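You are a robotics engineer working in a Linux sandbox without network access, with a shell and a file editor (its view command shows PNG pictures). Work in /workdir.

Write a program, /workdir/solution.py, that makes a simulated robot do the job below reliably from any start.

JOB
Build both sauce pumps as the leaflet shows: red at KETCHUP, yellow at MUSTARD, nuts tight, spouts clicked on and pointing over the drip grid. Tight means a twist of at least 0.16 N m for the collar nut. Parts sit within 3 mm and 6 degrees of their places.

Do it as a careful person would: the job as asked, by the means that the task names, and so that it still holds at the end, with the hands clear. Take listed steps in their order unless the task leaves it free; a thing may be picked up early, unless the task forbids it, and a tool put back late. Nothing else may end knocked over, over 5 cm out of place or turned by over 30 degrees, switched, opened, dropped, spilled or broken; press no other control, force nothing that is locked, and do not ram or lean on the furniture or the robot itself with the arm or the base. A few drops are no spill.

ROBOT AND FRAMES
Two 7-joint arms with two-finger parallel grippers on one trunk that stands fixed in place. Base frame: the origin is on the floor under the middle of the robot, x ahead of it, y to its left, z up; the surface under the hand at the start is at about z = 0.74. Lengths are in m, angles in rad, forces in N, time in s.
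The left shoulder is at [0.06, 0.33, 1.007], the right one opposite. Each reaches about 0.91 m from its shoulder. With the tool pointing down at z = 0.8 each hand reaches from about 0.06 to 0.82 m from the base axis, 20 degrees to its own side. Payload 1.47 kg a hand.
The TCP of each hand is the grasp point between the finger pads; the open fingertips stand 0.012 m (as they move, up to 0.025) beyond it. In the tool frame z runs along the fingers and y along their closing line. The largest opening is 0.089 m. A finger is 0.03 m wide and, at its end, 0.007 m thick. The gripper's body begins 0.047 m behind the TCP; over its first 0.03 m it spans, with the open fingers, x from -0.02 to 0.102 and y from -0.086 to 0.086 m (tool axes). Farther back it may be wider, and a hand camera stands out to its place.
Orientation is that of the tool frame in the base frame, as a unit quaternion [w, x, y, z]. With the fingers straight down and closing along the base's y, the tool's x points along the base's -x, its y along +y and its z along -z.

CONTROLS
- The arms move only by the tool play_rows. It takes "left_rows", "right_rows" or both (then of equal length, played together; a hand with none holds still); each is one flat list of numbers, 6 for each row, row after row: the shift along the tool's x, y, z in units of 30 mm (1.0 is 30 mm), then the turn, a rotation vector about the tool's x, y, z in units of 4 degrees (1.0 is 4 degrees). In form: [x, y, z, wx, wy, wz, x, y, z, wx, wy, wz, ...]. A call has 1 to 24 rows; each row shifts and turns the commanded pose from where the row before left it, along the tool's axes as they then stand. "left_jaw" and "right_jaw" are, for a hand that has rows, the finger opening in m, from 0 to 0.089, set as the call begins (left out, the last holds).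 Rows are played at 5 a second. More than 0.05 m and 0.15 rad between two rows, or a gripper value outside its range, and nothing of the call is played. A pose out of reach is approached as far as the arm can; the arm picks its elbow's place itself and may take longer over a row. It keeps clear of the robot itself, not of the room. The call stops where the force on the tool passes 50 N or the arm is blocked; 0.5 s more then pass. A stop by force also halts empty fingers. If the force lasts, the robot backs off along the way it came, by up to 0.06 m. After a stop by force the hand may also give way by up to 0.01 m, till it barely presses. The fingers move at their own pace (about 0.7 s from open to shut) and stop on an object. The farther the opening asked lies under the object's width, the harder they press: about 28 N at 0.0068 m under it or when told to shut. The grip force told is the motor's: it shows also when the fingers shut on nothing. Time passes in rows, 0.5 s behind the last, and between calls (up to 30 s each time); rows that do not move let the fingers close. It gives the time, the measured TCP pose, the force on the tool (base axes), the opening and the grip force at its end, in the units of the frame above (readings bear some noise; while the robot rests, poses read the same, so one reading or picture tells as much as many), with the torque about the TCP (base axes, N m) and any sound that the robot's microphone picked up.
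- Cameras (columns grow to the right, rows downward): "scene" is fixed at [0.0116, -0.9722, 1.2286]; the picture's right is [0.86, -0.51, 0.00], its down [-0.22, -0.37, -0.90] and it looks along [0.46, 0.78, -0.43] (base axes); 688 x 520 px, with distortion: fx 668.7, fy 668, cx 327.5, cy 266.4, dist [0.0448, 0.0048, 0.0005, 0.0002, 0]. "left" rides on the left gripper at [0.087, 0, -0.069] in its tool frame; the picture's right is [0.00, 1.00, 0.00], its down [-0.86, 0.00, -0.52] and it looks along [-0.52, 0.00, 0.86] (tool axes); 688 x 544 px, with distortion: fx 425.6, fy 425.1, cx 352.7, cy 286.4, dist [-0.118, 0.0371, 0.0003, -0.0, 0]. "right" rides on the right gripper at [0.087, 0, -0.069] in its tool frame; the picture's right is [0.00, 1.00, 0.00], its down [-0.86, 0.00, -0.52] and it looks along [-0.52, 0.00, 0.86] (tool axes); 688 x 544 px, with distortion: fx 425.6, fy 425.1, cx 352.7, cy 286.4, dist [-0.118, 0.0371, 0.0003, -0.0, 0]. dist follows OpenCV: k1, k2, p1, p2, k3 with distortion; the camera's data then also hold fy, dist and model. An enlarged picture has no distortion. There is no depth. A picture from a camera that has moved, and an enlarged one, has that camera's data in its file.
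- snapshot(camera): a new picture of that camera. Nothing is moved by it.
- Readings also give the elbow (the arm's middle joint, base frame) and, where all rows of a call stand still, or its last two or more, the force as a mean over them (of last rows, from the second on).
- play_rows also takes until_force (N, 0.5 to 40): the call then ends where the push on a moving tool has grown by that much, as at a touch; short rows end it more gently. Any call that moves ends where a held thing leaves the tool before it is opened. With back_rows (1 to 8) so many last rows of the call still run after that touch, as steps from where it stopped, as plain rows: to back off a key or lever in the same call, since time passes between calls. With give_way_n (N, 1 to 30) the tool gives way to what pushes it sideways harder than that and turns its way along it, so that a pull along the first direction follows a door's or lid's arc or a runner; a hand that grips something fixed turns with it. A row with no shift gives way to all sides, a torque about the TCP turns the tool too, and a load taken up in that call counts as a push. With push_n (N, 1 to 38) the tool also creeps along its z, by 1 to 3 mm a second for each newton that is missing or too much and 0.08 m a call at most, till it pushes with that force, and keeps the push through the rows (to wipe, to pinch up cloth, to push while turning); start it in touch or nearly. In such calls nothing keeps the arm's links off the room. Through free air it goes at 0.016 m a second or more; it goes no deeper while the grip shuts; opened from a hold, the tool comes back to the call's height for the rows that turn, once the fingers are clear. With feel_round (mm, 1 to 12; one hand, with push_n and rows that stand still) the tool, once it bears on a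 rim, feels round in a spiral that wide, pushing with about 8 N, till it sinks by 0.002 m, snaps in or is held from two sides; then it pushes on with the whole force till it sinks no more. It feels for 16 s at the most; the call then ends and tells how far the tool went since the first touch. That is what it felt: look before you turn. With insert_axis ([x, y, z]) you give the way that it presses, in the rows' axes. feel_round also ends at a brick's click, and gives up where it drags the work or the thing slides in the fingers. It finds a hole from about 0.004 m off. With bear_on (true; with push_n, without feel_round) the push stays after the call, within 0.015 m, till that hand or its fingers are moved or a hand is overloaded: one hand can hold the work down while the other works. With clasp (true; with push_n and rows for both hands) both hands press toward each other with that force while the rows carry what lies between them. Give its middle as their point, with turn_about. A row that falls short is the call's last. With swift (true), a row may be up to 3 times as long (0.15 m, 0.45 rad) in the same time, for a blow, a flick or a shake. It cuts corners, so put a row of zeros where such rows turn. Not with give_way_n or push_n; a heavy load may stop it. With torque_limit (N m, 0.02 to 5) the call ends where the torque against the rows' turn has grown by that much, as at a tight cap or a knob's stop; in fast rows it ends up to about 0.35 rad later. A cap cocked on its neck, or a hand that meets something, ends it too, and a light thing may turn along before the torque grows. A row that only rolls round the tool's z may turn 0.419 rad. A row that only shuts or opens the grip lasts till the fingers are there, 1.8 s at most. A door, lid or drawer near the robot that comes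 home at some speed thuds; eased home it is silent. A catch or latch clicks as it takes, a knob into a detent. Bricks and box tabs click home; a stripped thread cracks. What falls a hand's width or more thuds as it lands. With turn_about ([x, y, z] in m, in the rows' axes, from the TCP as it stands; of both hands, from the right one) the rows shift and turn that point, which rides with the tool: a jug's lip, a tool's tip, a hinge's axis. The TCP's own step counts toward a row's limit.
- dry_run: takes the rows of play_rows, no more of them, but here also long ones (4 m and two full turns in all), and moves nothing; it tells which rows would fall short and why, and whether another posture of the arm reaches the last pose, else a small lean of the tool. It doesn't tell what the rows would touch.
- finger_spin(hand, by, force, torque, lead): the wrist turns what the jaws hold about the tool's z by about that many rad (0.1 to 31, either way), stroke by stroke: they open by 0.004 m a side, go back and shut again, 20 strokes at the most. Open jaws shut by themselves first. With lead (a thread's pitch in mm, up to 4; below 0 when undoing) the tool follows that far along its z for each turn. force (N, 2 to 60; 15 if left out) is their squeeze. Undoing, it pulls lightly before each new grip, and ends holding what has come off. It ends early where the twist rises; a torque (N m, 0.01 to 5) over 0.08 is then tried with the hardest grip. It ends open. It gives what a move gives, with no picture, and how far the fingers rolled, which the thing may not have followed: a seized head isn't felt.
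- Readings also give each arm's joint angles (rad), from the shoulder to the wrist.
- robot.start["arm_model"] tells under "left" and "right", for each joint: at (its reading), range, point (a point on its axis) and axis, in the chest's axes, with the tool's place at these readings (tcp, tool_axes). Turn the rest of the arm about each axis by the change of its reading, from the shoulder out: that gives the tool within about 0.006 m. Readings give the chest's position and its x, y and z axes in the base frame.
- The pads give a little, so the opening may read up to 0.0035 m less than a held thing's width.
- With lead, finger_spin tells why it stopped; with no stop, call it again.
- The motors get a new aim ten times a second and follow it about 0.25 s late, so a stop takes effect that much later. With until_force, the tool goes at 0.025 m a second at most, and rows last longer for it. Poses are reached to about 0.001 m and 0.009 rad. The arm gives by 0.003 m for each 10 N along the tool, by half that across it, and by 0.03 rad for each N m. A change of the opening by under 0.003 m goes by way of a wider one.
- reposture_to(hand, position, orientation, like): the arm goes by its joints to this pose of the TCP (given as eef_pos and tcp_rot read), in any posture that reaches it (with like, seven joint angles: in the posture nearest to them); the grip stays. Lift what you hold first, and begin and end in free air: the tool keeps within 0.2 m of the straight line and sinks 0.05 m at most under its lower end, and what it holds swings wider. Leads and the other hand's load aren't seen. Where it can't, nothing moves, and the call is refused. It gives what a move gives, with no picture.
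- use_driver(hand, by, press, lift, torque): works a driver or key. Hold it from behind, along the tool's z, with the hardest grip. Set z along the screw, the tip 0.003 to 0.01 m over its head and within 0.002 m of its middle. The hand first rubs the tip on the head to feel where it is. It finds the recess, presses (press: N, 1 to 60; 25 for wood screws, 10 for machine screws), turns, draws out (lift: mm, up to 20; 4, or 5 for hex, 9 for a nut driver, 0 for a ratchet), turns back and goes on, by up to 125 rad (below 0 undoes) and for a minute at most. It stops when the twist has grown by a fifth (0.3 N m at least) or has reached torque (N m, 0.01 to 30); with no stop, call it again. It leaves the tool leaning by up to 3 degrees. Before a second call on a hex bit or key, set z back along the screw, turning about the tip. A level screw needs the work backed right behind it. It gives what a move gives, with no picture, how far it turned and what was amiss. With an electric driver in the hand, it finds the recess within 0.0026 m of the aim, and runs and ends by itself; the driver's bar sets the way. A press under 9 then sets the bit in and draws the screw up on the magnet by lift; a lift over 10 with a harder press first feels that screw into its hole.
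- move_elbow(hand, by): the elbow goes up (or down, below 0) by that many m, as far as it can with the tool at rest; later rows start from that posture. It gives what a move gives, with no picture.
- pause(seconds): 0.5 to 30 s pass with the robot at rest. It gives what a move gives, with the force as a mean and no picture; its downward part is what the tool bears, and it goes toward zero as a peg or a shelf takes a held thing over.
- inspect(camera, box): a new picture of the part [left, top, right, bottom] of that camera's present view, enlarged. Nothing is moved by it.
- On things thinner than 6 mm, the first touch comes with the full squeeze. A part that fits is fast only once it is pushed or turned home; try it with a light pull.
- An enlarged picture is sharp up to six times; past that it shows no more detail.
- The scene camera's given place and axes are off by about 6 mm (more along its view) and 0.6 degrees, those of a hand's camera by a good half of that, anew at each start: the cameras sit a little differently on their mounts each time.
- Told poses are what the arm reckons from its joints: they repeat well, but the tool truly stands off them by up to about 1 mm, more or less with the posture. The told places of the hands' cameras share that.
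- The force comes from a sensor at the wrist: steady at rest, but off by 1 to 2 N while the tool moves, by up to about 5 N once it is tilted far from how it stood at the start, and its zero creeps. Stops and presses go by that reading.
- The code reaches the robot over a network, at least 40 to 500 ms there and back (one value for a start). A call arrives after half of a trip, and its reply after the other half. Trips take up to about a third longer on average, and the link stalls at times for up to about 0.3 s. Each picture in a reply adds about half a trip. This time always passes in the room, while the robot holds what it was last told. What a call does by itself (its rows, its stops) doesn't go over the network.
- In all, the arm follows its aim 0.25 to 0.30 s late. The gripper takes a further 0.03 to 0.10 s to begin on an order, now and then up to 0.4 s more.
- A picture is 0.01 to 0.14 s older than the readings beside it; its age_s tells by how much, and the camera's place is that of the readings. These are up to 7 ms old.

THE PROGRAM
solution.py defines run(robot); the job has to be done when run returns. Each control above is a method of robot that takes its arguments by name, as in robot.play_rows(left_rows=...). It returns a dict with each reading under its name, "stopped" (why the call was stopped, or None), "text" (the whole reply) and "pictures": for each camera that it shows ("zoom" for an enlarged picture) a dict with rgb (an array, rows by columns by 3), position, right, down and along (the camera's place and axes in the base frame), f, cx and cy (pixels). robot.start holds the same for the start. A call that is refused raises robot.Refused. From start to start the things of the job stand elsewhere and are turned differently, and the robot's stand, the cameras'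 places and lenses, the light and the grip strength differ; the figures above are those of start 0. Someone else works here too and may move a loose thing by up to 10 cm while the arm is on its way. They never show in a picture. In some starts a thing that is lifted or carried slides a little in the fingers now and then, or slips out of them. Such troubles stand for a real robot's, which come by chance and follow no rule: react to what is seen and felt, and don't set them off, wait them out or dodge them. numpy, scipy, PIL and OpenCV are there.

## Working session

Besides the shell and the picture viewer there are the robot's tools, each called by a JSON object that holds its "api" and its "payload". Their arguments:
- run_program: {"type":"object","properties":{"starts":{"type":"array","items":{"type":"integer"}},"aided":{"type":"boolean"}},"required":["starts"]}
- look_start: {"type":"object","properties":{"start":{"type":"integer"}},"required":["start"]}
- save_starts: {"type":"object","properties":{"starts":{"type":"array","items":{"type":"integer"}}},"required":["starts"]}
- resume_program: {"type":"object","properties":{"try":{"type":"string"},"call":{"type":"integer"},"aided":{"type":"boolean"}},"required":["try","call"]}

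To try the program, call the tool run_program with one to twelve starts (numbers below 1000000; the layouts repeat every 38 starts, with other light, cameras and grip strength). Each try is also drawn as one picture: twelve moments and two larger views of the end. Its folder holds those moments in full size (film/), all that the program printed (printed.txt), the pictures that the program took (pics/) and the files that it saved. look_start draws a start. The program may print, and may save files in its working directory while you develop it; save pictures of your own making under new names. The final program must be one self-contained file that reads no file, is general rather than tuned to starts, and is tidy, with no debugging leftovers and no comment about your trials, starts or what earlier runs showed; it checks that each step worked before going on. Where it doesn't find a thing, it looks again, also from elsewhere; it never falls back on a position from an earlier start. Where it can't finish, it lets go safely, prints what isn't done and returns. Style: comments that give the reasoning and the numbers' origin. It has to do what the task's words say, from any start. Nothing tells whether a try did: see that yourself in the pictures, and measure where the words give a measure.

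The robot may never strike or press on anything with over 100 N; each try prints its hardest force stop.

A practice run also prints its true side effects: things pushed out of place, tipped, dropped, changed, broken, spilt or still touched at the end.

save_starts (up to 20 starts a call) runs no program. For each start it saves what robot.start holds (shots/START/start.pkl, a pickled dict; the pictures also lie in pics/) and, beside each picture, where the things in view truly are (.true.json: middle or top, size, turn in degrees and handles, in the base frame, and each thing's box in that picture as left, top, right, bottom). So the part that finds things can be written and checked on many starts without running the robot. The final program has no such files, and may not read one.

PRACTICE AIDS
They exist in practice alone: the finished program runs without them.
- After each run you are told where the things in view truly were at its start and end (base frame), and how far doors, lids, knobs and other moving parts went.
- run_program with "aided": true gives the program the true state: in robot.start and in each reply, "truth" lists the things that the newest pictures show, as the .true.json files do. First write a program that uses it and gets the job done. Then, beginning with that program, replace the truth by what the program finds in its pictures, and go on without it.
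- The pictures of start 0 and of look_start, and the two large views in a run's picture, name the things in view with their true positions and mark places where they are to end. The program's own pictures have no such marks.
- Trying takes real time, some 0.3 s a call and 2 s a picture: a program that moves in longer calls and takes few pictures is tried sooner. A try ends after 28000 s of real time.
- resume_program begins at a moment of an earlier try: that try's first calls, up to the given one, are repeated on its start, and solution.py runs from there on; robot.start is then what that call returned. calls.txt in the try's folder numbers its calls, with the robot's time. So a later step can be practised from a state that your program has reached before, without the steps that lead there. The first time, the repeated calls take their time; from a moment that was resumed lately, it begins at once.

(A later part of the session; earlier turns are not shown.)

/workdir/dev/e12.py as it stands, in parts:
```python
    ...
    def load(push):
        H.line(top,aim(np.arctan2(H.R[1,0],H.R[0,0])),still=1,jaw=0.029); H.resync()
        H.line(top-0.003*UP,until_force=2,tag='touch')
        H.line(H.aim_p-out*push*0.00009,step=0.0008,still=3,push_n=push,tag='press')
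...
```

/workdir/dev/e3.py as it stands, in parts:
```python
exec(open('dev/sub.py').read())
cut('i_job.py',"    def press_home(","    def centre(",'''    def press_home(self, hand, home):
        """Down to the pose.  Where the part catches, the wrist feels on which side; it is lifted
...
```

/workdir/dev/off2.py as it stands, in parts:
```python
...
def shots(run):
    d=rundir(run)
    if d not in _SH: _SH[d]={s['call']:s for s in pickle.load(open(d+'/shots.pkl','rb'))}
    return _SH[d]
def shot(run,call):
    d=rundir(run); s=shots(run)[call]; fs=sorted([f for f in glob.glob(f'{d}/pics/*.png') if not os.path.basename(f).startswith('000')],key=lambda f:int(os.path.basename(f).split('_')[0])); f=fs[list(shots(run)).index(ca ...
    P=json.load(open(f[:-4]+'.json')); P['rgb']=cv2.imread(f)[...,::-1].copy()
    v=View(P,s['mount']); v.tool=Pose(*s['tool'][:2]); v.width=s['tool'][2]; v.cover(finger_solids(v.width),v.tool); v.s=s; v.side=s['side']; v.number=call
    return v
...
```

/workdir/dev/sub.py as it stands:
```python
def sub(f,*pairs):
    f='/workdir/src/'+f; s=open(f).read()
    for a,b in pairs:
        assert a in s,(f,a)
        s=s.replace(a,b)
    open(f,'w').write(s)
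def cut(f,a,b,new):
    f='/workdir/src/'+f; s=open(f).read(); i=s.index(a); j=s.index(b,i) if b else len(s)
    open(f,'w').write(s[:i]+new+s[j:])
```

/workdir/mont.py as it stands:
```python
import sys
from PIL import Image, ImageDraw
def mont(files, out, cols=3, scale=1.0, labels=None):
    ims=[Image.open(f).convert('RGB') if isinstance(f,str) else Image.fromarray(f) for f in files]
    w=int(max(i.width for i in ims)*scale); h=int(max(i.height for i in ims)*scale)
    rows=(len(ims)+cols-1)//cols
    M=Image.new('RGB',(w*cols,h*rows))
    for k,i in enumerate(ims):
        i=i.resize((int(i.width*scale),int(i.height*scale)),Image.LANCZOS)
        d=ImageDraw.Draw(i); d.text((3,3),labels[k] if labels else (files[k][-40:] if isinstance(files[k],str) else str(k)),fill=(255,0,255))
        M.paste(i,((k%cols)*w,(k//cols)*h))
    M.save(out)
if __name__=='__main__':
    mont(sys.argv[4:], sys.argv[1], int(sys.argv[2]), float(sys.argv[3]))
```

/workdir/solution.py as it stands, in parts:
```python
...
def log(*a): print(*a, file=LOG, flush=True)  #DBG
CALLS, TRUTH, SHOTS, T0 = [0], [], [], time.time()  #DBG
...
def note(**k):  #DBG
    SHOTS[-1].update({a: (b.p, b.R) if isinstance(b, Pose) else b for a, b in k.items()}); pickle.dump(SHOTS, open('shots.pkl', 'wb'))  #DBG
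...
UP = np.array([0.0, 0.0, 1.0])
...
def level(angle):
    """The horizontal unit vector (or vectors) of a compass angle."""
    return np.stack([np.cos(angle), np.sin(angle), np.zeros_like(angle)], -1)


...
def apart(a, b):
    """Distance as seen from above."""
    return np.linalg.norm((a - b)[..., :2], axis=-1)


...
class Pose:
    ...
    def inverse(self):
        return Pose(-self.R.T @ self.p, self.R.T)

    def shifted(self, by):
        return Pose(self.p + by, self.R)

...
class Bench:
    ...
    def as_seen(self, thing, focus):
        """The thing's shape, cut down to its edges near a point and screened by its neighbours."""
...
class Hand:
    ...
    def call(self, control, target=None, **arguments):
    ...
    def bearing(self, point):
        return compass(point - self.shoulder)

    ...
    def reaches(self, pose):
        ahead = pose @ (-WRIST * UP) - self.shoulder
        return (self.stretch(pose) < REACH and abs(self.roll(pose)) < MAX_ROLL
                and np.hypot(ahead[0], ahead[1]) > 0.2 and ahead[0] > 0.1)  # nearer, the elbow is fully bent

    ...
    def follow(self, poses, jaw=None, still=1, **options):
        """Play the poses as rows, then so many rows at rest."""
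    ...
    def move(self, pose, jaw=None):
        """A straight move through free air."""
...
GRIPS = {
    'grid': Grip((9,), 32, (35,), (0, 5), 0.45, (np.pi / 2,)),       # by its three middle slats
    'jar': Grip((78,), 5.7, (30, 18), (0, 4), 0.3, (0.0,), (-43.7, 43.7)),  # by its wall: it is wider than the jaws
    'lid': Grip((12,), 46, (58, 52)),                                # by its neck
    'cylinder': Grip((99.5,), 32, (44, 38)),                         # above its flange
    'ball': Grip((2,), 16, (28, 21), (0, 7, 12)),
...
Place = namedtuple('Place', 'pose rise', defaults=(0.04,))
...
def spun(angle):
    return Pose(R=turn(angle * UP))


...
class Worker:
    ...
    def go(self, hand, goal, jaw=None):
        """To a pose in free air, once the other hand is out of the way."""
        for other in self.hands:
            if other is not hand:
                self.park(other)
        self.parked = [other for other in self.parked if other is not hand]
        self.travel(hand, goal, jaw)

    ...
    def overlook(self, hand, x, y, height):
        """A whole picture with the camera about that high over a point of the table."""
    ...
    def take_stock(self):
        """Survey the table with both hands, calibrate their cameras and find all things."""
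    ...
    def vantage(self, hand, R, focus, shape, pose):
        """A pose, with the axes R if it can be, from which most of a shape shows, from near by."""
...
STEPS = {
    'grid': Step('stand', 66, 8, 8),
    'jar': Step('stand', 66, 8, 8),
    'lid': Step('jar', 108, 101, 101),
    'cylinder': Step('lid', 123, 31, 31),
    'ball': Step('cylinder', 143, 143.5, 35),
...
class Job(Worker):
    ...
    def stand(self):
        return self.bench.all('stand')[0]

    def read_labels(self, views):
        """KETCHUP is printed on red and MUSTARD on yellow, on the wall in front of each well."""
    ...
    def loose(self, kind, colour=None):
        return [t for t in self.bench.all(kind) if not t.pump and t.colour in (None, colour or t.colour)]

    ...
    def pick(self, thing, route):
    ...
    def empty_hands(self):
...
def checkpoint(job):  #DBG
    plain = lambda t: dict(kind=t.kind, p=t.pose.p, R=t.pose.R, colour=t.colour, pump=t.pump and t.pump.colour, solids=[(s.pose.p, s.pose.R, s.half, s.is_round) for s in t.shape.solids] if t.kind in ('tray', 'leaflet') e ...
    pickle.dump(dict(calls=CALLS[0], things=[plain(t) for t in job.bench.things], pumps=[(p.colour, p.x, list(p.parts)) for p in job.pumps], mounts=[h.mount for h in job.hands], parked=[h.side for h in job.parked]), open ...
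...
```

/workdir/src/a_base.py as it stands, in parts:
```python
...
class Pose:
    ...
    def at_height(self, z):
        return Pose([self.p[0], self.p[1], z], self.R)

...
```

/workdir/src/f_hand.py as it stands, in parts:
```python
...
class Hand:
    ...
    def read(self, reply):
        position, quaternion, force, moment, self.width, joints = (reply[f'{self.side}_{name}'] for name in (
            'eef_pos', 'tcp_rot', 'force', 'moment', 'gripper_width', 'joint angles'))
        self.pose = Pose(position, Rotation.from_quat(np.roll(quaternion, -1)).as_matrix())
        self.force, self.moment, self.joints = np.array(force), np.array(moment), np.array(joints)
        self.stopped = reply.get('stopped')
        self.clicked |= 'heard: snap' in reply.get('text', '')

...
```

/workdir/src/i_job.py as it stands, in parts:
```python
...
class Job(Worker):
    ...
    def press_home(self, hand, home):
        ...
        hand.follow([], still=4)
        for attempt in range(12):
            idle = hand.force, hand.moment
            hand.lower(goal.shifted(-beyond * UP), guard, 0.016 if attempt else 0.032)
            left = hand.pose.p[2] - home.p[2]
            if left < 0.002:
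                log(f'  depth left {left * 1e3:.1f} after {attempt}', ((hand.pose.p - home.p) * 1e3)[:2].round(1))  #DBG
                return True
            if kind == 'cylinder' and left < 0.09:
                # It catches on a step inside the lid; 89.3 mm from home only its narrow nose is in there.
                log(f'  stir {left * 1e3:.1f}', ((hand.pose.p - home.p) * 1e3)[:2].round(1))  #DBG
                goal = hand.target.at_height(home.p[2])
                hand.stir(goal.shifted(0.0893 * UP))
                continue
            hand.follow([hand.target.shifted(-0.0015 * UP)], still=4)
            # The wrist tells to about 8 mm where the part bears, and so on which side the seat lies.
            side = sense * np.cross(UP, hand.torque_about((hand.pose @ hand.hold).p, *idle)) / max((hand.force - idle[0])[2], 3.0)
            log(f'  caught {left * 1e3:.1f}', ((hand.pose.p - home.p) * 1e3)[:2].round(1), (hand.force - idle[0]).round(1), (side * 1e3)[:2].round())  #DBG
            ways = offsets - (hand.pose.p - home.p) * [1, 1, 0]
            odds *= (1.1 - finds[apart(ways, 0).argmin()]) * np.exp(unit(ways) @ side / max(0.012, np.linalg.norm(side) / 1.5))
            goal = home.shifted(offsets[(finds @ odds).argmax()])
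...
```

```bash
cd /workdir; python3 - <<'EOF'
import pickle
S=pickle.load(open('runs/027_start13/shots.pkl','rb'))
for s in S[-3:]:
    for t in s['truth']:
        if 'spring' in t['name']: print(s['call'],t)
S=pickle.load(open('runs/024_start3/shots.pkl','rb'))
for s in S[-6:]:
    for t in s['truth']:
        if 'cyl' in t['name']: print(s['call'],t)
EOF
cat > dev/x2.py <<'EOF'

def drop(self, kind, pump, phase, chance):
    things = [t for t in self.loose(kind, pump.colour)]
    for thing in things:
        route = self.planner.route(thing, Place(thing.pose), self.goal(kind, self.pumps[0]), GRIPS[kind].lean) or self.planner.route(thing, Place(thing.pose), None)
        if route: break
    else: return
    measure, memorise = self.measure, self.memorise
    self.measure = lambda *a: True; self.memorise = lambda *a: 0
    try: self.pick(thing, route)
    finally: self.measure, self.memorise = measure, memorise
    hand, pump = route.hand, self.pumps[0]
    step, spin = STEPS[kind], spun(route.last_spin)
    seat = self.seat(kind, pump, step.entry) @ spin
    base = pump.parts.get(step.on, self.stand)
    above = (seat @ hand.hold.inverse()).shifted(0.014 * UP)
    if not hand.reaches(above): phase = 'vantage'
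    goal = above if phase == 'above' else self.vantage(hand, (seat @ route.grasp).R, seat.p, self.bench.as_seen(base, seat.p), base.pose)
    if phase == 'lift':
        hand.move(hand.target.shifted(0.03 * UP))
    else:
        self.go(hand, goal)
    log('DROP', thing, phase, hand.pose @ hand.hold)
    hand.thing = None
    if phase in ('transit', 'lift'):
        way = level(hand.bearing(hand.pose.p) + chance.choice([-1, 1]) * chance.uniform(1.3, 2))
        hand.follow([hand.target.shifted(0.025 * k * way + 0.003 * k * UP) for k in (1, 2, 3)], still=0)
        hand.follow([hand.target.shifted(-0.025 * k * way) for k in (1, 2, 3)], jaw=route.opening)
    else:
        hand.follow([], route.opening, still=3)
    hand.move(hand.target.shifted(0.05 * UP))
    return hand.pose.p

def pictures(self, near):
    hand = min(self.hands, key=lambda h: apart(h.shoulder, near) + 0.15 * (h in self.parked))
    log('PICS', CALLS[0], near)
    for x, y, _ in near + 0.1 * level(hand.bearing(near) + np.array([1, 3, 5, 7]) * np.pi / 4):
        if self.overlook(hand, x, y, 0.33):
            hand.call('pause', seconds=0.5); note(truth=list(TRUTH), what='after', near=near)
    log('TRUE', [(t['name'], t['centre'], t.get('tilt', 0)) for t in TRUTH]); checkpoint(self)

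def build(self):
    views = self.take_stock(); self.read_labels(views)
    chance = np.random.default_rng(int(self.stand.pose.p[0] * 1e3))
    red, yellow = self.pumps
    def attempt(f, *a):
        try: return f(*a)
        except Setback as s:
            log('SETBACK', s)
            try: self.empty_hands()
            except Setback as s: log('SETBACK', s)
    def fall(kind, pump, phases=('transit', 'vantage', 'vantage', 'lift')):
        return attempt(drop, self, kind, pump, chance.choice(phases), chance)
    def fit(kind):
        self.last_seen = None
        for _ in range(2):
            if kind not in red.parts: attempt(self.fit_part, kind, red)
    self.hemmed_in = lambda steps: None
    middle = self.stand.pose @ [0, -0.03, 0]
    for group in (['grid', '+jar', 'jar'], ['lid', '+lid', 'cylinder', '+cylinder'], ['ball', 'ball', 'spring', 'spring', 'plunger', '+plunger'], ['nut', 'nut', 'ring', 'ring', 'spout', '-spout']):
        spots = []
        for k in group:
            if k[0] == '+': fit(k[1:])
            else: spots.append(fall(k.strip('-'), red if k[0] == '-' else yellow, ('transit', 'vantage', 'vantage', 'lift') + ('above',) * (k in ('spring', 'ring', 'nut', '-spout'))))
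        attempt(pictures, self, middle)
    for hand in self.hands:
        for x, y in ((0.45, 0.15), (0.68, 0.15), (0.68, 0.35), (0.45, 0.35)):
            if attempt(self.overlook, hand, x, np.sign(hand.shoulder[1]) * y - 0.08, 0.4):
                hand.call('pause', seconds=0.5); note(truth=list(TRUTH), what='end')
    checkpoint(self)
Job.build = build
EOF
cat src/*.py dev/x2.py > solution.py; python3 -m py_compile solution.py
```

```text
377 {'name': 'return spring', 'centre': [0.578, -0.034, 0.804], 'size': [0.023, 0.023, 0.055], 'yaw': -99.0, 'tilt': 0, 'foot_top_z': [0.777, 0.832]}
377 {'name': 'return spring', 'centre': [0.715, -0.041, 0.752], 'size': [0.023, 0.023, 0.055], 'yaw': 129.0, 'tilt': 90, 'foot_top_z': [0.737, 0.767]}
380 {'name': 'return spring', 'centre': [0.578, -0.034, 0.804], 'size': [0.023, 0.023, 0.055], 'yaw': -99.0, 'tilt': 0, 'foot_top_z': [0.777, 0.832]}
380 {'name': 'return spring', 'centre': [0.715, -0.041, 0.752], 'size': [0.023, 0.023, 0.055], 'yaw': 129.0, 'tilt': 90, 'foot_top_z': [0.737, 0.767]}
383 {'name': 'return spring', 'centre': [0.578, -0.034, 0.804], 'size': [0.023, 0.023, 0.055], 'yaw': -99.0, 'tilt': 0, 'foot_top_z': [0.777, 0.832]}
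383 {'name': 'return spring', 'centre': [0.715, -0.041, 0.752], 'size': [0.023, 0.023, 0.055], 'yaw': 129.0, 'tilt': 90, 'foot_top_z': [0.737, 0.767]}
309 {'name': 'pump cylinder', 'centre': [0.717, 0.277, 0.8], 'size': [0.042, 0.042, 0.112], 'yaw': -20.0, 'tilt': 0, 'foot_top_z': [0.744, 0.856]}
309 {'name': 'pump cylinder', 'centre': [0.483, -0.577, 0.796], 'size': [0.042, 0.042, 0.112], 'yaw': -40.0, 'tilt': 0, 'foot_top_z': [0.74, 0.852]}
315 {'name': 'pump cylinder', 'centre': [0.717, 0.277, 0.8], 'size': [0.042, 0.042, 0.112], 'yaw': -20.0, 'tilt': 0, 'foot_top_z': [0.744, 0.856]}
315 {'name': 'pump cylinder', 'centre': [0.483, -0.577, 0.796], 'size': [0.042, 0.042, 0.112], 'yaw': -40.0, 'tilt': 0, 'foot_top_z': [0.74, 0.852]}
318 {'name': 'pump cylinder', 'centre': [0.717, 0.277, 0.8], 'size': [0.042, 0.042, 0.112], 'yaw': -20.0, 'tilt': 0, 'foot_top_z': [0.744, 0.856]}
318 {'name': 'pump cylinder', 'centre': [0.483, -0.577, 0.796], 'size': [0.042, 0.042, 0.112], 'yaw': -40.0, 'tilt': 0, 'foot_top_z': [0.74, 0.852]}
327 {'name': 'pump cylinder', 'centre': [0.717, 0.277, 0.8], 'size': [0.042, 0.042, 0.112], 'yaw': -20.0, 'tilt': 0, 'foot_top_z': [0.744, 0.856]}
327 {'name': 'pump cylinder', 'centre': [0.483, -0.577, 0.796], 'size': [0.042, 0.042, 0.112], 'yaw': -40.0, 'tilt': 0, 'foot_top_z': [0.74, 0.852]}
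332 {'name': 'pump cylinder', 'centre': [0.717, 0.277, 0.8], 'size': [0.042, 0.042, 0.112], 'yaw': -20.0, 'tilt': 0, 'foot_top_z': [0.744, 0.856]}
332 {'name': 'pump cylinder', 'centre': [0.483, -0.577, 0.796], 'size': [0.042, 0.042, 0.112], 'yaw': -40.0, 'tilt': 0, 'foot_top_z': [0.74, 0.852]}
340 {'name': 'pump cylinder', 'centre': [0.717, 0.277, 0.8], 'size': [0.042, 0.042, 0.112], 'yaw': -20.0, 'tilt': 0, 'foot_top_z': [0.744, 0.856]}
340 {'name': 'pump cylinder', 'centre': [0.483, -0.577, 0.796], 'size': [0.042, 0.042, 0.112], 'yaw': -40.0, 'tilt': 0, 'foot_top_z': [0.74, 0.852]}
```

{"api": "run_program", "payload": {"starts": [13,9,2], "aided": true}}

```text
start 13: the program ran to its end; ended at 1331 s after 725 calls; force stops 0; side effects: none; picture: runs/034_start13/film.png
truly, at the start (base frame, m): sauce pump stand middle [0.554, -0.096, 0.773], turned -86.0 degrees; drip grid middle [0.448, -0.385, 0.753], turned -90.0 degrees; red sauce jar middle [0.657, 0.252, 0.794], turned -87.0 degrees; pump lid middle [0.663, 0.121, 0.755], turned -120.0 degrees; pump cylinder middle [0.42, 0.124, 0.8], turned 4.0 degrees; valve ball middle [0.742, -0.002, 0.748], turned 29.0 degrees; return spring middle [0.505, 0.262, 0.771], turned -61.0 degrees; red-tipped plunger middle [0.564, 0.214, 0.794], turned -87.0 degrees; portion ring middle [0.421, -0.027, 0.747], turned -39.0 degrees; yellow sauce jar middle [0.675, -0.445, 0.794], turned -90.0 degrees; pump lid middle [0.675, -0.325, 0.755], turned -90.0 degrees; pump cylinder middle [0.822, -0.349, 0.796], turned -28.0 degrees; valve ball middle [0.733, -0.212, 0.748], turned -109.0 degrees; return spring middle [0.694, -0.058, 0.767], turned 91.0 degrees; yellow-tipped plunger middle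 [0.58, -0.412, 0.794], turned -90.0 degrees; portion ring middle [0.632, -0.571, 0.747], turned 33.0 degrees
truly, at the end (base frame, m): sauce pump stand middle [0.554, -0.096, 0.773], turned -86.0 degrees; drip grid middle [0.475, -0.107, 0.765], turned -86.0 degrees; red sauce jar middle [0.58, -0.035, 0.798], turned -113.0 degrees; pump lid middle [0.361, 0.071, 0.752], turned 17.0 degrees; pump cylinder middle [0.097, 0.176, 0.064], turned -86.0 degrees; return spring middle [0.493, 0.367, 0.752], turned -2.0 degrees; red-tipped plunger middle [0.611, 0.119, 0.794], turned -90.0 degrees; portion ring middle [0.526, 0.148, 0.755], turned -22.0 degrees; yellow sauce jar middle [0.678, -0.361, 0.791], turned -118.0 degrees; pump cylinder middle [0.582, -0.037, 0.808], turned 12.0 degrees; yellow-tipped plunger middle [0.655, -0.417, 0.755], turned -115.0 degrees; portion ring middle [0.559, 0.139, 0.755], turned -103.0 degrees; collar nut middle [0.58, -0.033, 0.868], turned 12.0 degrees; red spout middle [0.501, 0.127, 0.759], turned -2.0 degrees; yellow spout middle [0.547, -0.318, 0.759], turned -179.0 degrees
Both pumps are built.

start 9: the program ran to its end; ended at 655 s after 439 calls; force stops 0; side effects: none; picture: runs/034_start9/film.png
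truly, at the start (base frame, m): sauce pump stand middle [0.457, -0.138, 0.773], turned -152.0 degrees; drip grid middle [0.398, -0.435, 0.753], turned -90.0 degrees; red sauce jar middle [0.61, 0.21, 0.794], turned -91.0 degrees; pump lid middle [0.608, 0.09, 0.755], turned -91.0 degrees; pump cylinder middle [0.515, 0.236, 0.8], turned -91.0 degrees; valve ball middle [0.666, -0.043, 0.748], turned -94.0 degrees; return spring middle [0.359, 0.258, 0.771], turned 36.0 degrees; red-tipped plunger middle [0.514, 0.178, 0.794], turned -91.0 degrees; portion ring middle [0.548, 0.37, 0.747], turned 14.0 degrees; yellow sauce jar middle [0.625, -0.495, 0.794], turned -90.0 degrees; pump lid middle [0.625, -0.375, 0.755], turned -90.0 degrees; pump cylinder middle [0.737, -0.39, 0.796], turned 98.0 degrees; valve ball middle [0.442, -0.587, 0.748], turned -138.0 degrees; return spring middle [0.728, -0.151, 0.767], turned -10.0 degrees; yellow-tipped plunger middle [0.53, -0.462, 0.794], turned -90.0 degrees; portion ring middle [0.72, -0.282, 0.747], turned -97.0 degrees
truly, at the end (base frame, m): sauce pump stand middle [0.457, -0.138, 0.773], turned -152.0 degrees; drip grid middle [0.399, -0.435, 0.753], turned -90.0 degrees; red sauce jar middle [0.523, -0.136, 0.798], turned -151.0 degrees; pump lid middle [0.441, -0.02, 0.759], turned 107.0 degrees; pump cylinder middle [0.349, -0.043, 0.766], turned 35.0 degrees; valve ball middle [0.675, -0.548, 0.752], turned -161.0 degrees; red-tipped plunger middle [0.524, -0.136, 0.882], turned -108.0 degrees; portion ring middle [0.594, 0.319, 0.747], turned 17.0 degrees; yellow sauce jar middle [0.613, -0.228, 0.786], turned 96.0 degrees; pump lid middle [0.524, -0.136, 0.852], turned -91.0 degrees; pump cylinder middle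 [0.524, -0.136, 0.827], turned 127.0 degrees; valve ball middle [0.415, -0.212, 0.756], turned -88.0 degrees; return spring middle [0.537, -0.267, 0.752], turned -152.0 degrees; yellow-tipped plunger middle [0.416, -0.192, 0.758], turned -66.0 degrees; portion ring middle [0.72, -0.282, 0.747], turned -97.0 degrees; collar nut middle [0.384, 0.1, 0.765], turned -85.0 degrees
Both pumps are built.

start 2: the program ran to its end; ended at 1069 s after 565 calls; force stops 0; side effects: none; picture: runs/034_start2/film.png
truly, at the start (base frame, m): sauce pump stand middle [0.537, -0.011, 0.773], turned -9.0 degrees; drip grid middle [0.398, -0.335, 0.753], turned -90.0 degrees; red sauce jar middle [0.625, 0.315, 0.794], turned -90.0 degrees; pump lid middle [0.625, 0.195, 0.755], turned -90.0 degrees; pump cylinder middle [0.682, 0.439, 0.796], turned -47.0 degrees; valve ball middle [0.374, 0.292, 0.752], turned 35.0 degrees; return spring middle [0.357, -0.048, 0.767], turned 96.0 degrees; red-tipped plunger middle [0.53, 0.282, 0.794], turned -90.0 degrees; portion ring middle [0.352, 0.039, 0.747], turned 85.0 degrees; yellow sauce jar middle [0.625, -0.395, 0.794], turned -90.0 degrees; pump lid middle [0.625, -0.275, 0.755], turned -90.0 degrees; pump cylinder middle [0.486, -0.533, 0.796], turned -101.0 degrees; valve ball middle [0.588, -0.192, 0.748], turned 92.0 degrees; return spring middle [0.336, -0.301, 0.767], turned 0.0 degrees; yellow-tipped plunger middle [0.53, -0.362, 0.794], turned -90.0 degrees; portion ring middle [0.335, -0.109, 0.747], turned -3.0 degrees
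truly, at the end (base frame, m): sauce pump stand middle [0.537, -0.011, 0.773], turned -9.0 degrees; drip grid middle [0.525, -0.081, 0.762], turned -9.0 degrees; red sauce jar middle [0.59, 0.261, 0.794], turned -124.0 degrees; pump lid middle [0.634, 0.177, 0.755], turned -92.0 degrees; pump cylinder middle [0.475, 0.036, 0.797], turned -103.0 degrees; valve ball middle [0.434, -0.006, 0.812], turned 42.0 degrees; return spring middle [0.649, 0.01, 0.759], turned -8.0 degrees; red-tipped plunger middle [0.529, 0.283, 0.794], turned -90.0 degrees; yellow sauce jar middle [0.608, -0.491, 0.799], turned -84.0 degrees; pump lid middle [0.334, 0.123, 0.759], turned -162.0 degrees; pump cylinder middle [0.473, -0.144, 0.796], turned -46.0 degrees; valve ball middle [0.607, -0.264, 0.752], turned 92.0 degrees; return spring middle [0.479, -0.009, 0.778], turned 38.0 degrees; yellow-tipped plunger middle [0.493, 0.042, 0.813], turned -12.0 degrees; portion ring middle [0.531, -0.066, 0.773], turned 126.0 degrees; collar nut middle [0.442, 0.0, 0.769], turned 128.0 degrees
Both pumps are built.
```

```bash
cd /workdir; for s in 13 9 2; do echo == $s; grep -E '^DROP|^SETBACK|^PICS|^ROUTE|depth left|stir|Trace|Error' runs/034_start$s/log.txt | cut -c1-110 | awk '/depth left|stir/{printf " | %s", $0; next} {printf "\n%s", $0}'; echo; done
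```

```text
== 13

SETBACK the grid slipped out of the fingers
ROUTE red jar [657.2 252.6 744.0 y0.0 t0.0] left [0.0 -43.7 103.1 y0.0 t0.0] cost 0.01 opening 0.03 |   depth left -0.0 after 0 [ 0.3 -0.3]
DROP yellow jar lift [676.0 -445.4 808.9 y-15.0 t0.1]
PICS 128 [ 0.5251 -0.0987  0.74  ]
DROP lid vantage [546.3 -6.1 982.6 y-40.7 t0.2]
ROUTE lid [676.3 -325.1 744.0 y-0.0 t0.0] right [0.0 0.0 35.6 y0.0 t0.0] cost 0.01 opening 0.058
SETBACK the lid is not where it was seen
SETBACK no lid was found
DROP cylinder lift [420.1 124.0 809.6 y45.0 t0.0]
ROUTE cylinder [822.7 -348.9 740.0 y0.0 t0.0] right [-0.9 0.0 128.5 y0.0 t25.8] cost 1.22 opening 0.044 |   depth left -1.3 after 0 [ 0.3 -0. ]
PICS 206 [ 0.5251 -0.0987  0.74  ]
DROP ball transit [556.3 -49.1 914.2 y34.8 t0.1]
DROP ball lift [733.0 -213.3 804.4 y132.1 t0.0]
DROP spring lift [505.9 263.0 809.3 y0.0 t0.1]
DROP spring above [581.8 -32.8 896.7 y34.5 t0.1]
SETBACK the fingers did not close on the yellow plunger
ROUTE red plunger [564.3 214.4 744.0 y0.0 t0.0] left [0.0 0.0 105.3 y0.0 t0.0] cost 0.31 opening 0.028
SETBACK the red plunger does not go in
ROUTE red plunger [610.0 120.0 744.0 y-15.0 t0.0] left [0.0 0.0 105.3 y0.0 t0.0] cost 0.41 opening 0.028
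SETBACK the red plunger does not go in
PICS 610 [ 0.5251 -0.0987  0.74  ]
DROP nut transit [580.6 -35.5 973.8 y34.8 t0.2]
DROP nut vantage [581.0 -34.2 973.6 y-40.6 t0.2]
DROP ring above [580.6 -34.4 946.0 y34.6 t0.3]
DROP ring vantage [581.2 -36.0 973.5 y34.5 t0.2]
SETBACK the fingers met something at the yellow spout
SETBACK the fingers met something at the red spout
PICS 674 [ 0.5251 -0.0987  0.74  ]
== 9

SETBACK the fingers met something at the grid
ROUTE red jar [609.5 211.0 744.0 y-0.0 t0.0] left [0.0 -43.7 103.1 y0.0 t0.0] cost 0.05 opening 0.03 |   depth left 0.2 after 0 [0.3 0. ]
DROP yellow jar vantage [526.9 -183.1 872.8 y28.1 t0.2]
PICS 126 [ 0.4421 -0.1104  0.74  ]
DROP lid vantage [492.3 -102.1 982.7 y-46.8 t0.2]
ROUTE lid [624.0 -372.8 744.0 y-0.0 t0.0] right [0.0 0.0 35.6 y0.0 t0.0] cost 0.07 opening 0.058 |   depth left -0.1 after 1 [ 0.4 -1. ]
DROP cylinder vantage [490.8 -102.2 908.8 y-46.6 t0.3]
ROUTE cylinder [735.1 -388.1 740.0 y0.0 t0.0] right [0.0 0.0 124.4 y0.0 t0.0] cost 0.44 opening 0.044 |   stir 88.0 [0.6 0.4] |   depth left 0.0 after 1 [-0.3  0.7]
PICS 230 [ 0.4421 -0.1104  0.74  ]
DROP ball transit [484.1 -156.3 925.6 y28.2 t0.3]
DROP ball vantage [478.6 -160.4 925.3 y28.0 t0.3]
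DROP spring above [523.2 -135.0 897.1 y28.2 t0.1]
DROP spring transit [483.4 -155.8 891.9 y28.1 t0.1]
DROP yellow plunger vantage [483.9 -156.5 878.1 y27.9 t0.2]
ROUTE red plunger [514.0 179.2 744.0 y0.0 t0.0] right [0.0 0.0 105.3 y0.0 t0.0] cost 0.46 opening 0.028 |   depth left 0.4 after 0 [-0.2 -0.1]
PICS 328 [ 0.4421 -0.1104  0.74  ]
DROP nut lift [532.0 -654.6 805.5 y-30.0 t0.0]
DROP nut vantage [509.2 -120.1 975.0 y-46.9 t0.2]
SETBACK the fingers did not close on the ring
SETBACK the fingers did not close on the ring
DROP yellow spout vantage [513.5 -118.9 961.6 y117.7 t0.2]
SETBACK the fingers met something at the red spout
PICS 388 [ 0.4421 -0.1104  0.74  ]
== 2

DROP grid vantage [521.7 -87.5 841.2 y-9.7 t0.5]
ROUTE red jar [623.5 315.8 744.0 y0.0 t0.0] left [0.0 -43.7 103.1 y0.0 t0.0] cost 0.01 opening 0.03
SETBACK the fingers met something at the red jar
ROUTE red jar [624.0 315.5 744.0 y0.0 t0.0] left [0.0 -43.7 103.1 y0.0 t0.0] cost 0.01 opening 0.03
SETBACK the red jar is not where it was seen
DROP yellow jar lift [624.9 -393.4 808.7 y-15.0 t0.2]
PICS 111 [ 0.5306 -0.0391  0.74  ]
DROP lid transit [482.2 29.2 881.1 y35.2 t0.3]
ROUTE lid [623.6 196.0 744.0 y-0.0 t0.0] left [0.0 0.0 35.6 y0.0 t0.0] cost 0.01 opening 0.058
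SETBACK the fingers met something at the lid
ROUTE lid [623.8 195.5 744.0 y-0.0 t0.0] left [0.0 0.0 35.6 y0.0 t0.0] cost 0.01 opening 0.058
SETBACK the lid is not where it was seen
DROP cylinder vantage [482.2 31.1 838.6 y-39.8 t0.1]
ROUTE cylinder [485.3 -531.2 740.0 y0.0 t0.0] right [0.0 0.0 124.4 y0.0 t0.0] cost 0.02 opening 0.044 |   stir 89.4 [-2.1 -1.3] |   stir 89.2 [-2.4 -3.1] |   stir 89.1 [-2.5 -4.4] |   stir 89.1 [-2.  -5.9] |   stir 89.2 [-2.1 -6.1] |   stir 89.1 [-2.  -7.4] |   stir 88.9 [-2.6 -7.5] |   stir 89.1 [-2.3 -8.7] |   stir 89.2 [-1.8 -9.8] |   stir 89.1 [ -2.2 -10.3] |   stir 89.3 [ -2.8 -11.1] |   stir 89.3 [ -2.  -12.2] |   stir 89.6 [-2.8 -2.1] |   stir 89.1 [-0.1  1.1] |   stir 89.1 [ 0.1 -0.3] |   stir 89.1 [ 0.3 -0.9] |   stir 89.2 [ 0.6 -1.8] |   stir 89.4 [ 0.  -2.6] |   stir 89.2 [ 0.5 -3. ] |   stir 89.4 [ 0.4 -4.8] |   stir 89.3 [ 0.2 -5.7] |   stir 89.6 [ 0.8 -6. ] |   stir 89.2 [ 0.5 -6.7] |   stir 89.6 [-2.2 -0.9] |   stir 89.0 [-3.7 -1.7] |   stir 89.3 [-3.  -2.8] |   stir 89.2 [-3.6 -3.5] |   stir 89.3 [-3.5 -4.2] |   stir 89.4 [-3.1 -5. ] |   stir 89.2 [-3.4 -5.9] |   stir 89.2 [-3.3 -7.1] |   stir 89.4 [-3.4 -7.7] |   stir 89.4 [-3.3 -8.7] |   stir 89.2 [-3.3 -9.5] |   stir 89.6 [ -3.6 -10.5]
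SETBACK the cylinder does not go in
ROUTE cylinder [470.0 -140.0 740.0 y30.0 t0.0] left [0.0 0.0 124.4 y0.0 t0.0] cost 0.01 opening 0.044 |   stir 43.7 [-0.1 -0.6] |   stir 27.2 [-0.1 -0.7]
SETBACK the left arm refused a move: row 1 steps farther than a row can; nothing moved
PICS 359 [ 0.5306 -0.0391  0.74  ]
DROP ball transit [467.5 42.2 922.5 y-39.5 t0.1]
DROP ball lift [586.9 -189.9 805.5 y90.7 t0.1]
DROP spring vantage [482.4 29.1 893.2 y35.3 t0.3]
DROP spring above [482.0 29.8 897.3 y35.3 t0.0]
DROP yellow plunger vantage [482.5 28.2 847.9 y35.5 t0.1]
ROUTE red plunger [528.2 283.1 744.0 y0.0 t0.0] left [0.0 0.0 105.3 y0.0 t0.0] cost 0.02 opening 0.028
SETBACK the fingers met something at the red plunger
ROUTE red plunger [527.8 283.6 744.0 y0.0 t0.0] left [0.0 0.0 105.3 y0.0 t0.0] cost 0.02 opening 0.028
SETBACK the fingers met something at the red plunger
PICS 438 [ 0.5306 -0.0391  0.74  ]
DROP nut vantage [486.8 34.3 975.4 y35.1 t0.1]
DROP nut vantage [482.2 29.2 974.8 y-39.2 t0.3]
DROP ring vantage [481.7 29.1 975.0 y35.4 t0.4]
DROP ring transit [482.3 30.1 974.6 y-39.7 t0.0]
DROP yellow spout vantage [477.9 9.9 970.4 y-99.6 t0.2]
DROP red spout lift [437.8 172.0 809.5 y-19.4 t0.0]
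PICS 514 [ 0.5306 -0.0391  0.74  ]
```

View /workdir/runs/034_start9/film.png

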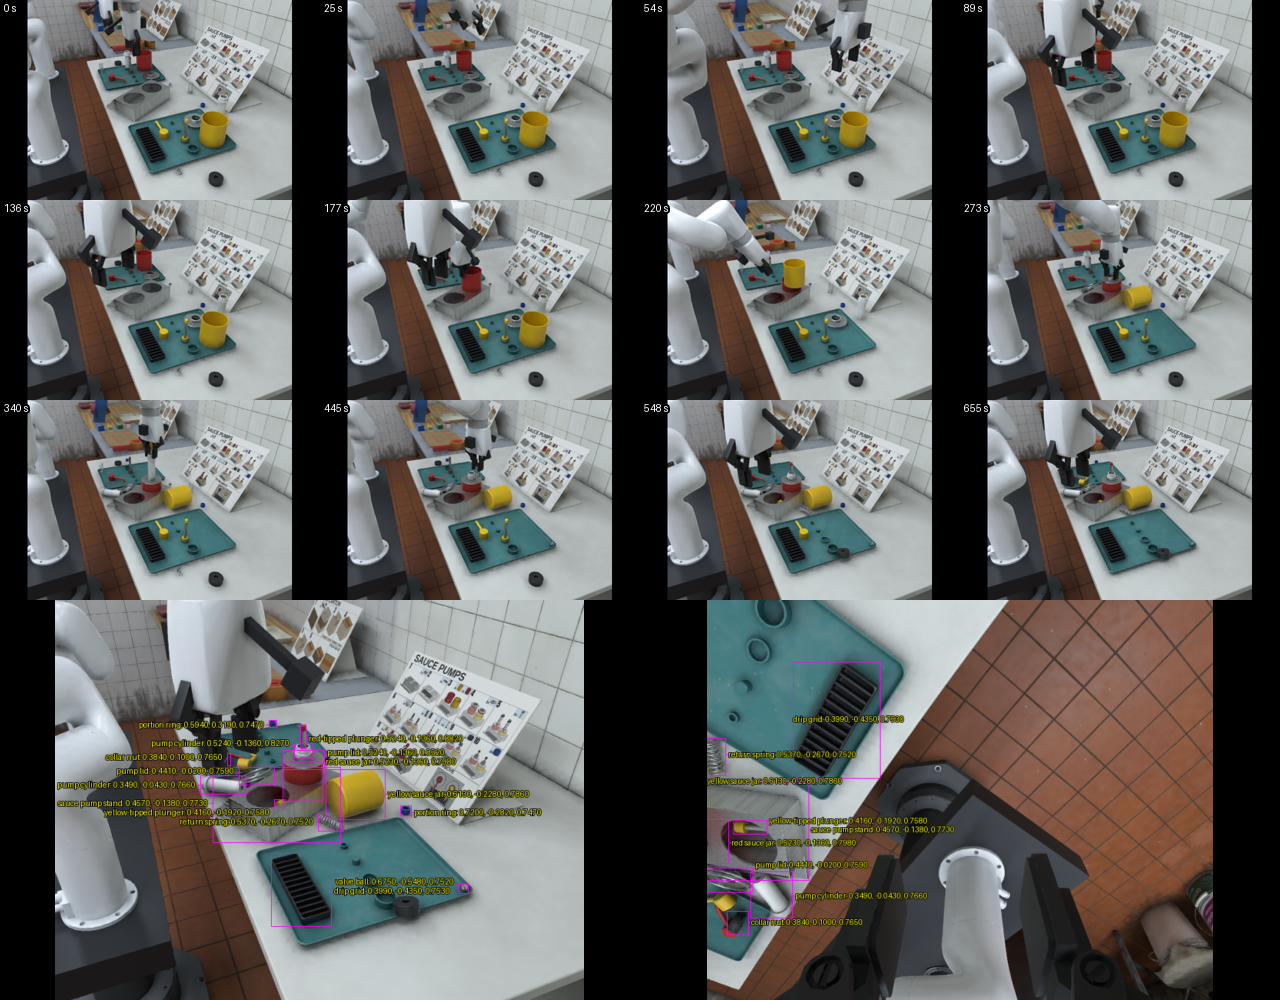

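```bash
cd /workdir; grep -E '^calibrated|^jars|^found' runs/034_start2/log.txt | cut -c1-150; awk '/^DROP grid/,/^DROP yellow jar/' runs/034_start2/log.txt | cut -c1-170 | head -30; for s in 13 9; do grep -E '^calibrated|^found (grid|ring|red spout|yellow spout|yellow plunger)' runs/034_start$s/log.txt | cut -c1-150; done
```

```text
jars {'yellow': (np.float64(0.8747098762777636), [623.5 -396.0 742.0 y0.0 t0.0])}
calibrated right [623.5 -396.0 744.0 y0.0 t0.0] [-2.94 -2.97  1.05 -3.34 -1.95 -0.39] 1.0
jars {'red': (np.float64(0.8668478878988728), [617.9 315.5 742.0 y0.0 t0.0])}
calibrated left [617.9 315.5 744.0 y0.0 t0.0] [-1.19 -3.02 -1.32  3.37  1.37 -3.61] 0.99
found tray [518.6 256.6 740.0 y-90.1 t0.0] 
found tray [519.4 -333.2 740.0 y-89.9 t0.0] 
found stand [535.6 -9.5 740.0 y-9.6 t0.0] TRUTH [ 1.4 -1.5  0.2] y-9 t0
found grid [397.5 -333.8 744.0 y90.5 t0.0] TRUTH [ 0.5 -1.2  1. ] y-90 t0
found yellow jar [624.5 -392.9 744.0 y0.0 t0.0] TRUTH [ 0.5 -2.1 -0. ] y-90 t0
found red jar [623.5 315.8 744.0 y0.0 t0.0] TRUTH [ 1.5 -0.8 -0. ] y-90 t0
found lid [624.3 -273.2 744.0 y-0.0 t0.0] TRUTH [ 0.7 -1.8  0. ] y-90 t0
found lid [623.6 196.0 744.0 y-0.0 t0.0] TRUTH [ 1.4 -1.   0. ] y-90 t0
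found red spout [437.7 171.3 744.0 y-19.4 t0.0] 
found yellow spout [464.4 -311.7 744.0 y90.2 t0.0] 
found nut [464.5 -418.0 744.0 y0.0 t0.0] 
found nut [398.3 242.2 744.0 y0.0 t0.0] 
found red plunger [528.2 283.1 744.0 y0.0 t0.0] TRUTH [ 1.8 -1.1 -0. ] y-90 t0
found yellow plunger [529.5 -360.0 744.0 y0.0 t0.0] TRUTH [ 0.5 -2.  -0. ] y-90 t0
found ring [350.9 40.5 740.0 y-0.0 t0.0] TRUTH [ 1.1 -1.5  0. ] y85 t0
found ring [334.1 -108.7 740.0 y-0.0 t0.0] TRUTH [ 0.9 -0.3  0. ] y-3 t0
found cylinder [680.2 439.2 740.0 y0.0 t0.0] TRUTH [ 1.8 -0.2  0.3] y-47 t0
found cylinder [485.3 -531.2 740.0 y0.0 t0.0] TRUTH [ 0.7 -1.8  0.3] y-101 t0
found spring [335.0 -299.3 740.0 y0.0 t0.0] TRUTH [ 1.  -1.7  0. ] y0 t0
found spring [356.4 -45.5 740.0 y-0.0 t0.0] TRUTH [ 0.6 -2.5  0. ] y96 t0
found ball [372.6 292.5 744.0 y2.0 t0.0] TRUTH [ 1.4 -0.5 -0. ] y35 t114
found ball [586.7 -189.8 740.0 y0.8 t0.0] TRUTH [ 1.3 -2.2 -0. ] y92 t0
DROP grid vantage [521.7 -87.5 841.2 y-9.7 t0.5]
    c88 147.4 r play rows=3 jaw=0.035 [521.8 -87.8 876.2 y80.3 t0.2] w35.1 f [-0.3  0.1  0.1] mz0.01 q3=0.0 q7=-0.9
    c89 148.8 r play rows=3 [522.5 -88.1 926.4 y80.3 t0.1] w35.1 f [-0.2 -0.1  0.1] mz0.01 q3=0.0 q7=-0.9
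ROUTE red jar [623.5 315.8 744.0 y0.0 t0.0] left [0.0 -43.7 103.1 y0.0 t0.0] cost 0.01 opening 0.03
    c90 152.3 r repo  [270.5 -580.2 1129.6 y-51.4 t0.1] w35.1 f [-0.2  0.1  0.3] mz0.01 q3=-0.0 q7=0.0
    c91 154.9 l repo  [623.0 316.9 914.5 y0.0 t0.1] w88.8 f [ 0.2 -0.2  0.5] mz0.01 q3=0.0 q7=0.0
  measure red jar c93 share 1.00 red [624.0 315.5 744.0 y0.0 t0.0] moved [ 0.5 -0.3 -0. ] TRUTH [ 1.  -0.5 -0. ] y-90 t0
    c95 159.4 l play rows=3 jaw=0.03 [623.7 272.3 879.3 y-0.0 t0.2] w29.7 f [-0.1  0.4  0.2] mz0.01 q3=0.0 q7=0.1
    c96 160.9 l play rows=8 force=4.0 [624.7 272.1 868.1 y-0.0 t0.2] w30.0 f [-0.3  0.3  0.9] mz0.02 q3=0.0 q7=0.1 stopped in row 4 (left hand): the force on the tool cha
    c97 161.9 l play rows=2 [623.4 272.4 879.2 y0.0 t0.1] w29.7 f [0.3 0.4 0. ] mz0.01 q3=0.0 q7=0.1
SETBACK the fingers met something at the red jar
ROUTE red jar [624.0 315.5 744.0 y0.0 t0.0] left [0.0 -43.7 103.1 y0.0 t0.0] cost 0.01 opening 0.03
    c98 164.3 l play rows=3 [603.3 314.6 913.9 y-0.0 t0.2] w29.7 f [-0.3  0.2  0.2] mz0.01 q3=0.0 q7=0.0
  measure red jar c100 share 0.14 red [617.5 316.4 744.0 y0.0 t0.0] moved [-6.5  0.9 -0. ] TRUTH [-23.5 -18.4  -0. ] y-91 t0
SETBACK the red jar is not where it was seen
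    c102 169.0 l repo  [270.1 579.5 1130.0 y51.7 t0.1] w29.7 f [-0.2  0.   0.3] mz0.01 q3=-0.0 q7=0.0
    c103 171.6 r repo  [612.7 -435.8 904.2 y-14.9 t0.1] w35.1 f [ 0.2 -0.3  0.4] mz0.00 q3=-0.0 q7=0.1
    c104 173.4 r play rows=2 jaw=0.03 [613.7 -434.8 879.7 y-14.9 t0.1] w30.3 f [ 0.  -0.4 -0.2] mz0.01 q3=-0.0 q7=0.1
    c105 175.6 r play rows=8 force=4.0 [612.9 -434.9 847.2 y-14.9 t0.1] w30.3 f [-0.1  0.2 -0.1] mz0.00 q3=-0.0 q7=0.1
    c106 177.4 r play rows=4 jaw=0.0 [613.0 -434.8 847.3 y-14.9 t0.2] w5.7 f [-0.2  0.   0.2] mz0.01 q3=-0.0 q7=0.1
    c107 178.6 r play rows=2 [613.5 -435.3 881.9 y-14.9 t0.2] w5.7 f [ 0.1  0.2 -0.9] mz0.02 q3=-0.0 q7=0.1
    c108 179.9 r play rows=2 [613.2 -435.1 912.1 y-14.9 t0.2] w5.7 f [-0.1 -0.1 -0.4] mz0.01 q3=-0.0 q7=0.1
DROP yellow jar lift [624.9 -393.4 808.7 y-15.0 t0.2]
calibrated right [674.1 -445.5 744.0 y0.0 t0.0] [-1.68 -1.6  -1.08 -0.86 -2.82  1.07] 0.99
calibrated left [659.6 253.3 744.0 y0.0 t0.0] [-0.33 -0.43  0.43 -5.66  7.88 -4.09] 1.0
found grid [448.9 -384.9 744.0 y90.1 t0.0] TRUTH [-0.9 -0.1  1. ] y-90 t0
found red spout [501.9 161.9 744.0 y-87.0 t0.0] 
found yellow spout [516.2 -363.1 744.0 y90.1 t0.0] 
found yellow plunger [581.2 -412.3 744.0 y0.0 t0.0] TRUTH [-1.2  0.3 -0. ] y-90 t0
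found ring [422.2 -27.2 740.0 y0.0 t0.0] TRUTH [-1.2  0.2 -0. ] y-39 t0
found ring [633.1 -571.2 740.0 y-0.0 t0.0] TRUTH [-1.1  0.2  0. ] y33 t0
calibrated right [625.1 -494.2 744.0 y0.0 t0.0] [ 1.22 -0.54  3.25  1.4   2.68  8.47] 0.99
calibrated left [608.9 212.6 744.0 y0.0 t0.0] [-0.79 -1.19  0.44 -1.03  2.64  0.96] 1.0
found grid [396.9 -433.2 744.0 y90.3 t0.0] TRUTH [ 1.1 -1.8  1. ] y-90 t0
found red spout [389.7 133.1 744.0 y-47.7 t0.0] 
found yellow spout [464.0 -411.2 744.0 y90.1 t0.0] 
found yellow plunger [529.1 -460.3 744.0 y0.0 t0.0] TRUTH [ 0.9 -1.7 -0. ] y-90 t0
found ring [547.3 371.0 740.0 y-0.0 t0.0] TRUTH [ 172.7 -653.     0. ] y-97 t0
found ring [718.2 -279.6 740.0 y0.0 t0.0] TRUTH [ 1.8 -2.4  0. ] y-97 t0
```

```bash
cd /workdir; cat > /tmp/e.py <<'EOF'
exec(open('dev/sub.py').read())
sub('i_job.py', ("                goal = hand.target.at_height(home.p[2])\n", ""), ("kind == 'cylinder' and left < 0.09:", "kind == 'cylinder' and 0.07 < left < 0.089:"))
EOF
python3 /tmp/e.py
cat > /tmp/t.py <<'EOF'
exec(open('/workdir/dev/off2.py').read())
for s in (13,9,2):
    run=f'034_start{s}'; S=shots(run); calls=[c for c in S if S[c].get('what') in ('after','end')]
    print(s,calls)
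    seen={}
    for c in calls:
        for t in S[c]['truth']:
            seen[(t['name'],tuple(np.round(t['centre'],2)))]=(c,t)
    for (n,_),(c,t) in sorted(seen.items()):
        if t.get('tilt',0)>2 and 'ball' not in n or (t['centre'][2]>0.76 and 'jar' not in n and 'stand' not in n and abs(t['centre'][1])<0.2): print('  ',c,n,t['centre'],t['yaw'],t.get('tilt'))
    after=[c for c in calls if S[c]['what']=='after']
    ims=[cv2.resize(shot(run,c).rgb,None,fx=0.75,fy=0.75,interpolation=cv2.INTER_AREA) for c in after[-4:]]
    cv2.imwrite(f'v/d{s}.png',np.vstack([np.hstack(ims[:2]),np.hstack(ims[2:])])[...,::-1])
EOF
python3 /tmp/t.py
```

```text
13 [131, 135, 139, 143, 209, 213, 217, 221, 614, 618, 622, 626, 678, 682, 686, 690, 694, 698, 702, 706, 711, 715, 719, 723]
   723 drip grid [0.475, -0.107, 0.765] -86.0 0
   723 portion ring [0.526, 0.148, 0.755] -22.0 90
   723 portion ring [0.559, 0.139, 0.755] -103.0 90
   723 pump cylinder [0.097, 0.176, 0.064] -86.0 87
   143 pump cylinder [0.42, 0.124, 0.8] 4.0 0
   723 pump cylinder [0.582, -0.037, 0.808] 12.0 0
   723 pump lid [0.361, 0.071, 0.752] 17.0 177
   723 red-tipped plunger [0.611, 0.119, 0.794] -90.0 0
   723 return spring [0.493, 0.367, 0.752] -2.0 90
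   723 return spring [0.616, -0.171, 0.76] -137.0 90
   221 return spring [0.694, -0.058, 0.767] 91.0 0
   723 yellow sauce jar [0.678, -0.361, 0.791] -118.0 90
   143 yellow sauce jar [0.69, -0.412, 0.799] -91.0 7
   723 yellow-tipped plunger [0.655, -0.417, 0.755] -115.0 96
9 [129, 133, 137, 141, 233, 237, 241, 245, 331, 335, 339, 343, 392, 396, 400, 404, 408, 412, 416, 420, 425, 429, 433, 437]
   420 collar nut [0.384, 0.1, 0.765] -85.0 90
   437 pump cylinder [0.349, -0.043, 0.766] 35.0 98
   437 pump cylinder [0.524, -0.136, 0.827] 127.0 0
   437 pump lid [0.441, -0.02, 0.759] 107.0 156
   343 pump lid [0.447, -0.02, 0.76] 114.0 154
   437 pump lid [0.524, -0.136, 0.852] -91.0 0
   245 red-tipped plunger [0.514, 0.18, 0.794] -91.0 0
   437 red-tipped plunger [0.524, -0.136, 0.882] -108.0 0
   437 return spring [0.525, -0.136, 0.804] 9.0 0
   437 return spring [0.537, -0.267, 0.752] -152.0 90
   245 return spring [0.728, -0.151, 0.767] -10.0 0
   141 yellow sauce jar [0.614, -0.271, 0.786] 89.0 90
   437 yellow sauce jar [0.613, -0.228, 0.786] 96.0 90
   437 yellow-tipped plunger [0.416, -0.192, 0.758] -66.0 94
2 [114, 118, 122, 126, 363, 367, 371, 375, 442, 446, 450, 454, 517, 521, 525, 529, 534, 538, 542, 546, 551, 555, 559, 563]
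   563 drip grid [0.525, -0.081, 0.762] -9.0 11
   563 portion ring [0.469, 0.013, 0.755] 50.0 180
   563 portion ring [0.531, -0.066, 0.773] 126.0 32
   563 pump cylinder [0.473, -0.144, 0.796] -46.0 0
   563 pump cylinder [0.475, 0.036, 0.797] -103.0 47
   563 pump lid [0.334, 0.123, 0.759] -162.0 159
   375 return spring [0.357, -0.048, 0.767] 96.0 0
   563 return spring [0.479, -0.009, 0.778] 38.0 17
   563 return spring [0.649, 0.01, 0.759] -8.0 90
   563 valve ball [0.434, -0.006, 0.812] 42.0 53
   454 valve ball [0.444, -0.021, 0.814] 13.0 130
   563 yellow sauce jar [0.608, -0.491, 0.799] -84.0 14
   563 yellow-tipped plunger [0.493, 0.042, 0.813] -12.0 91
   454 yellow-tipped plunger [0.498, 0.039, 0.813] -11.0 91
```

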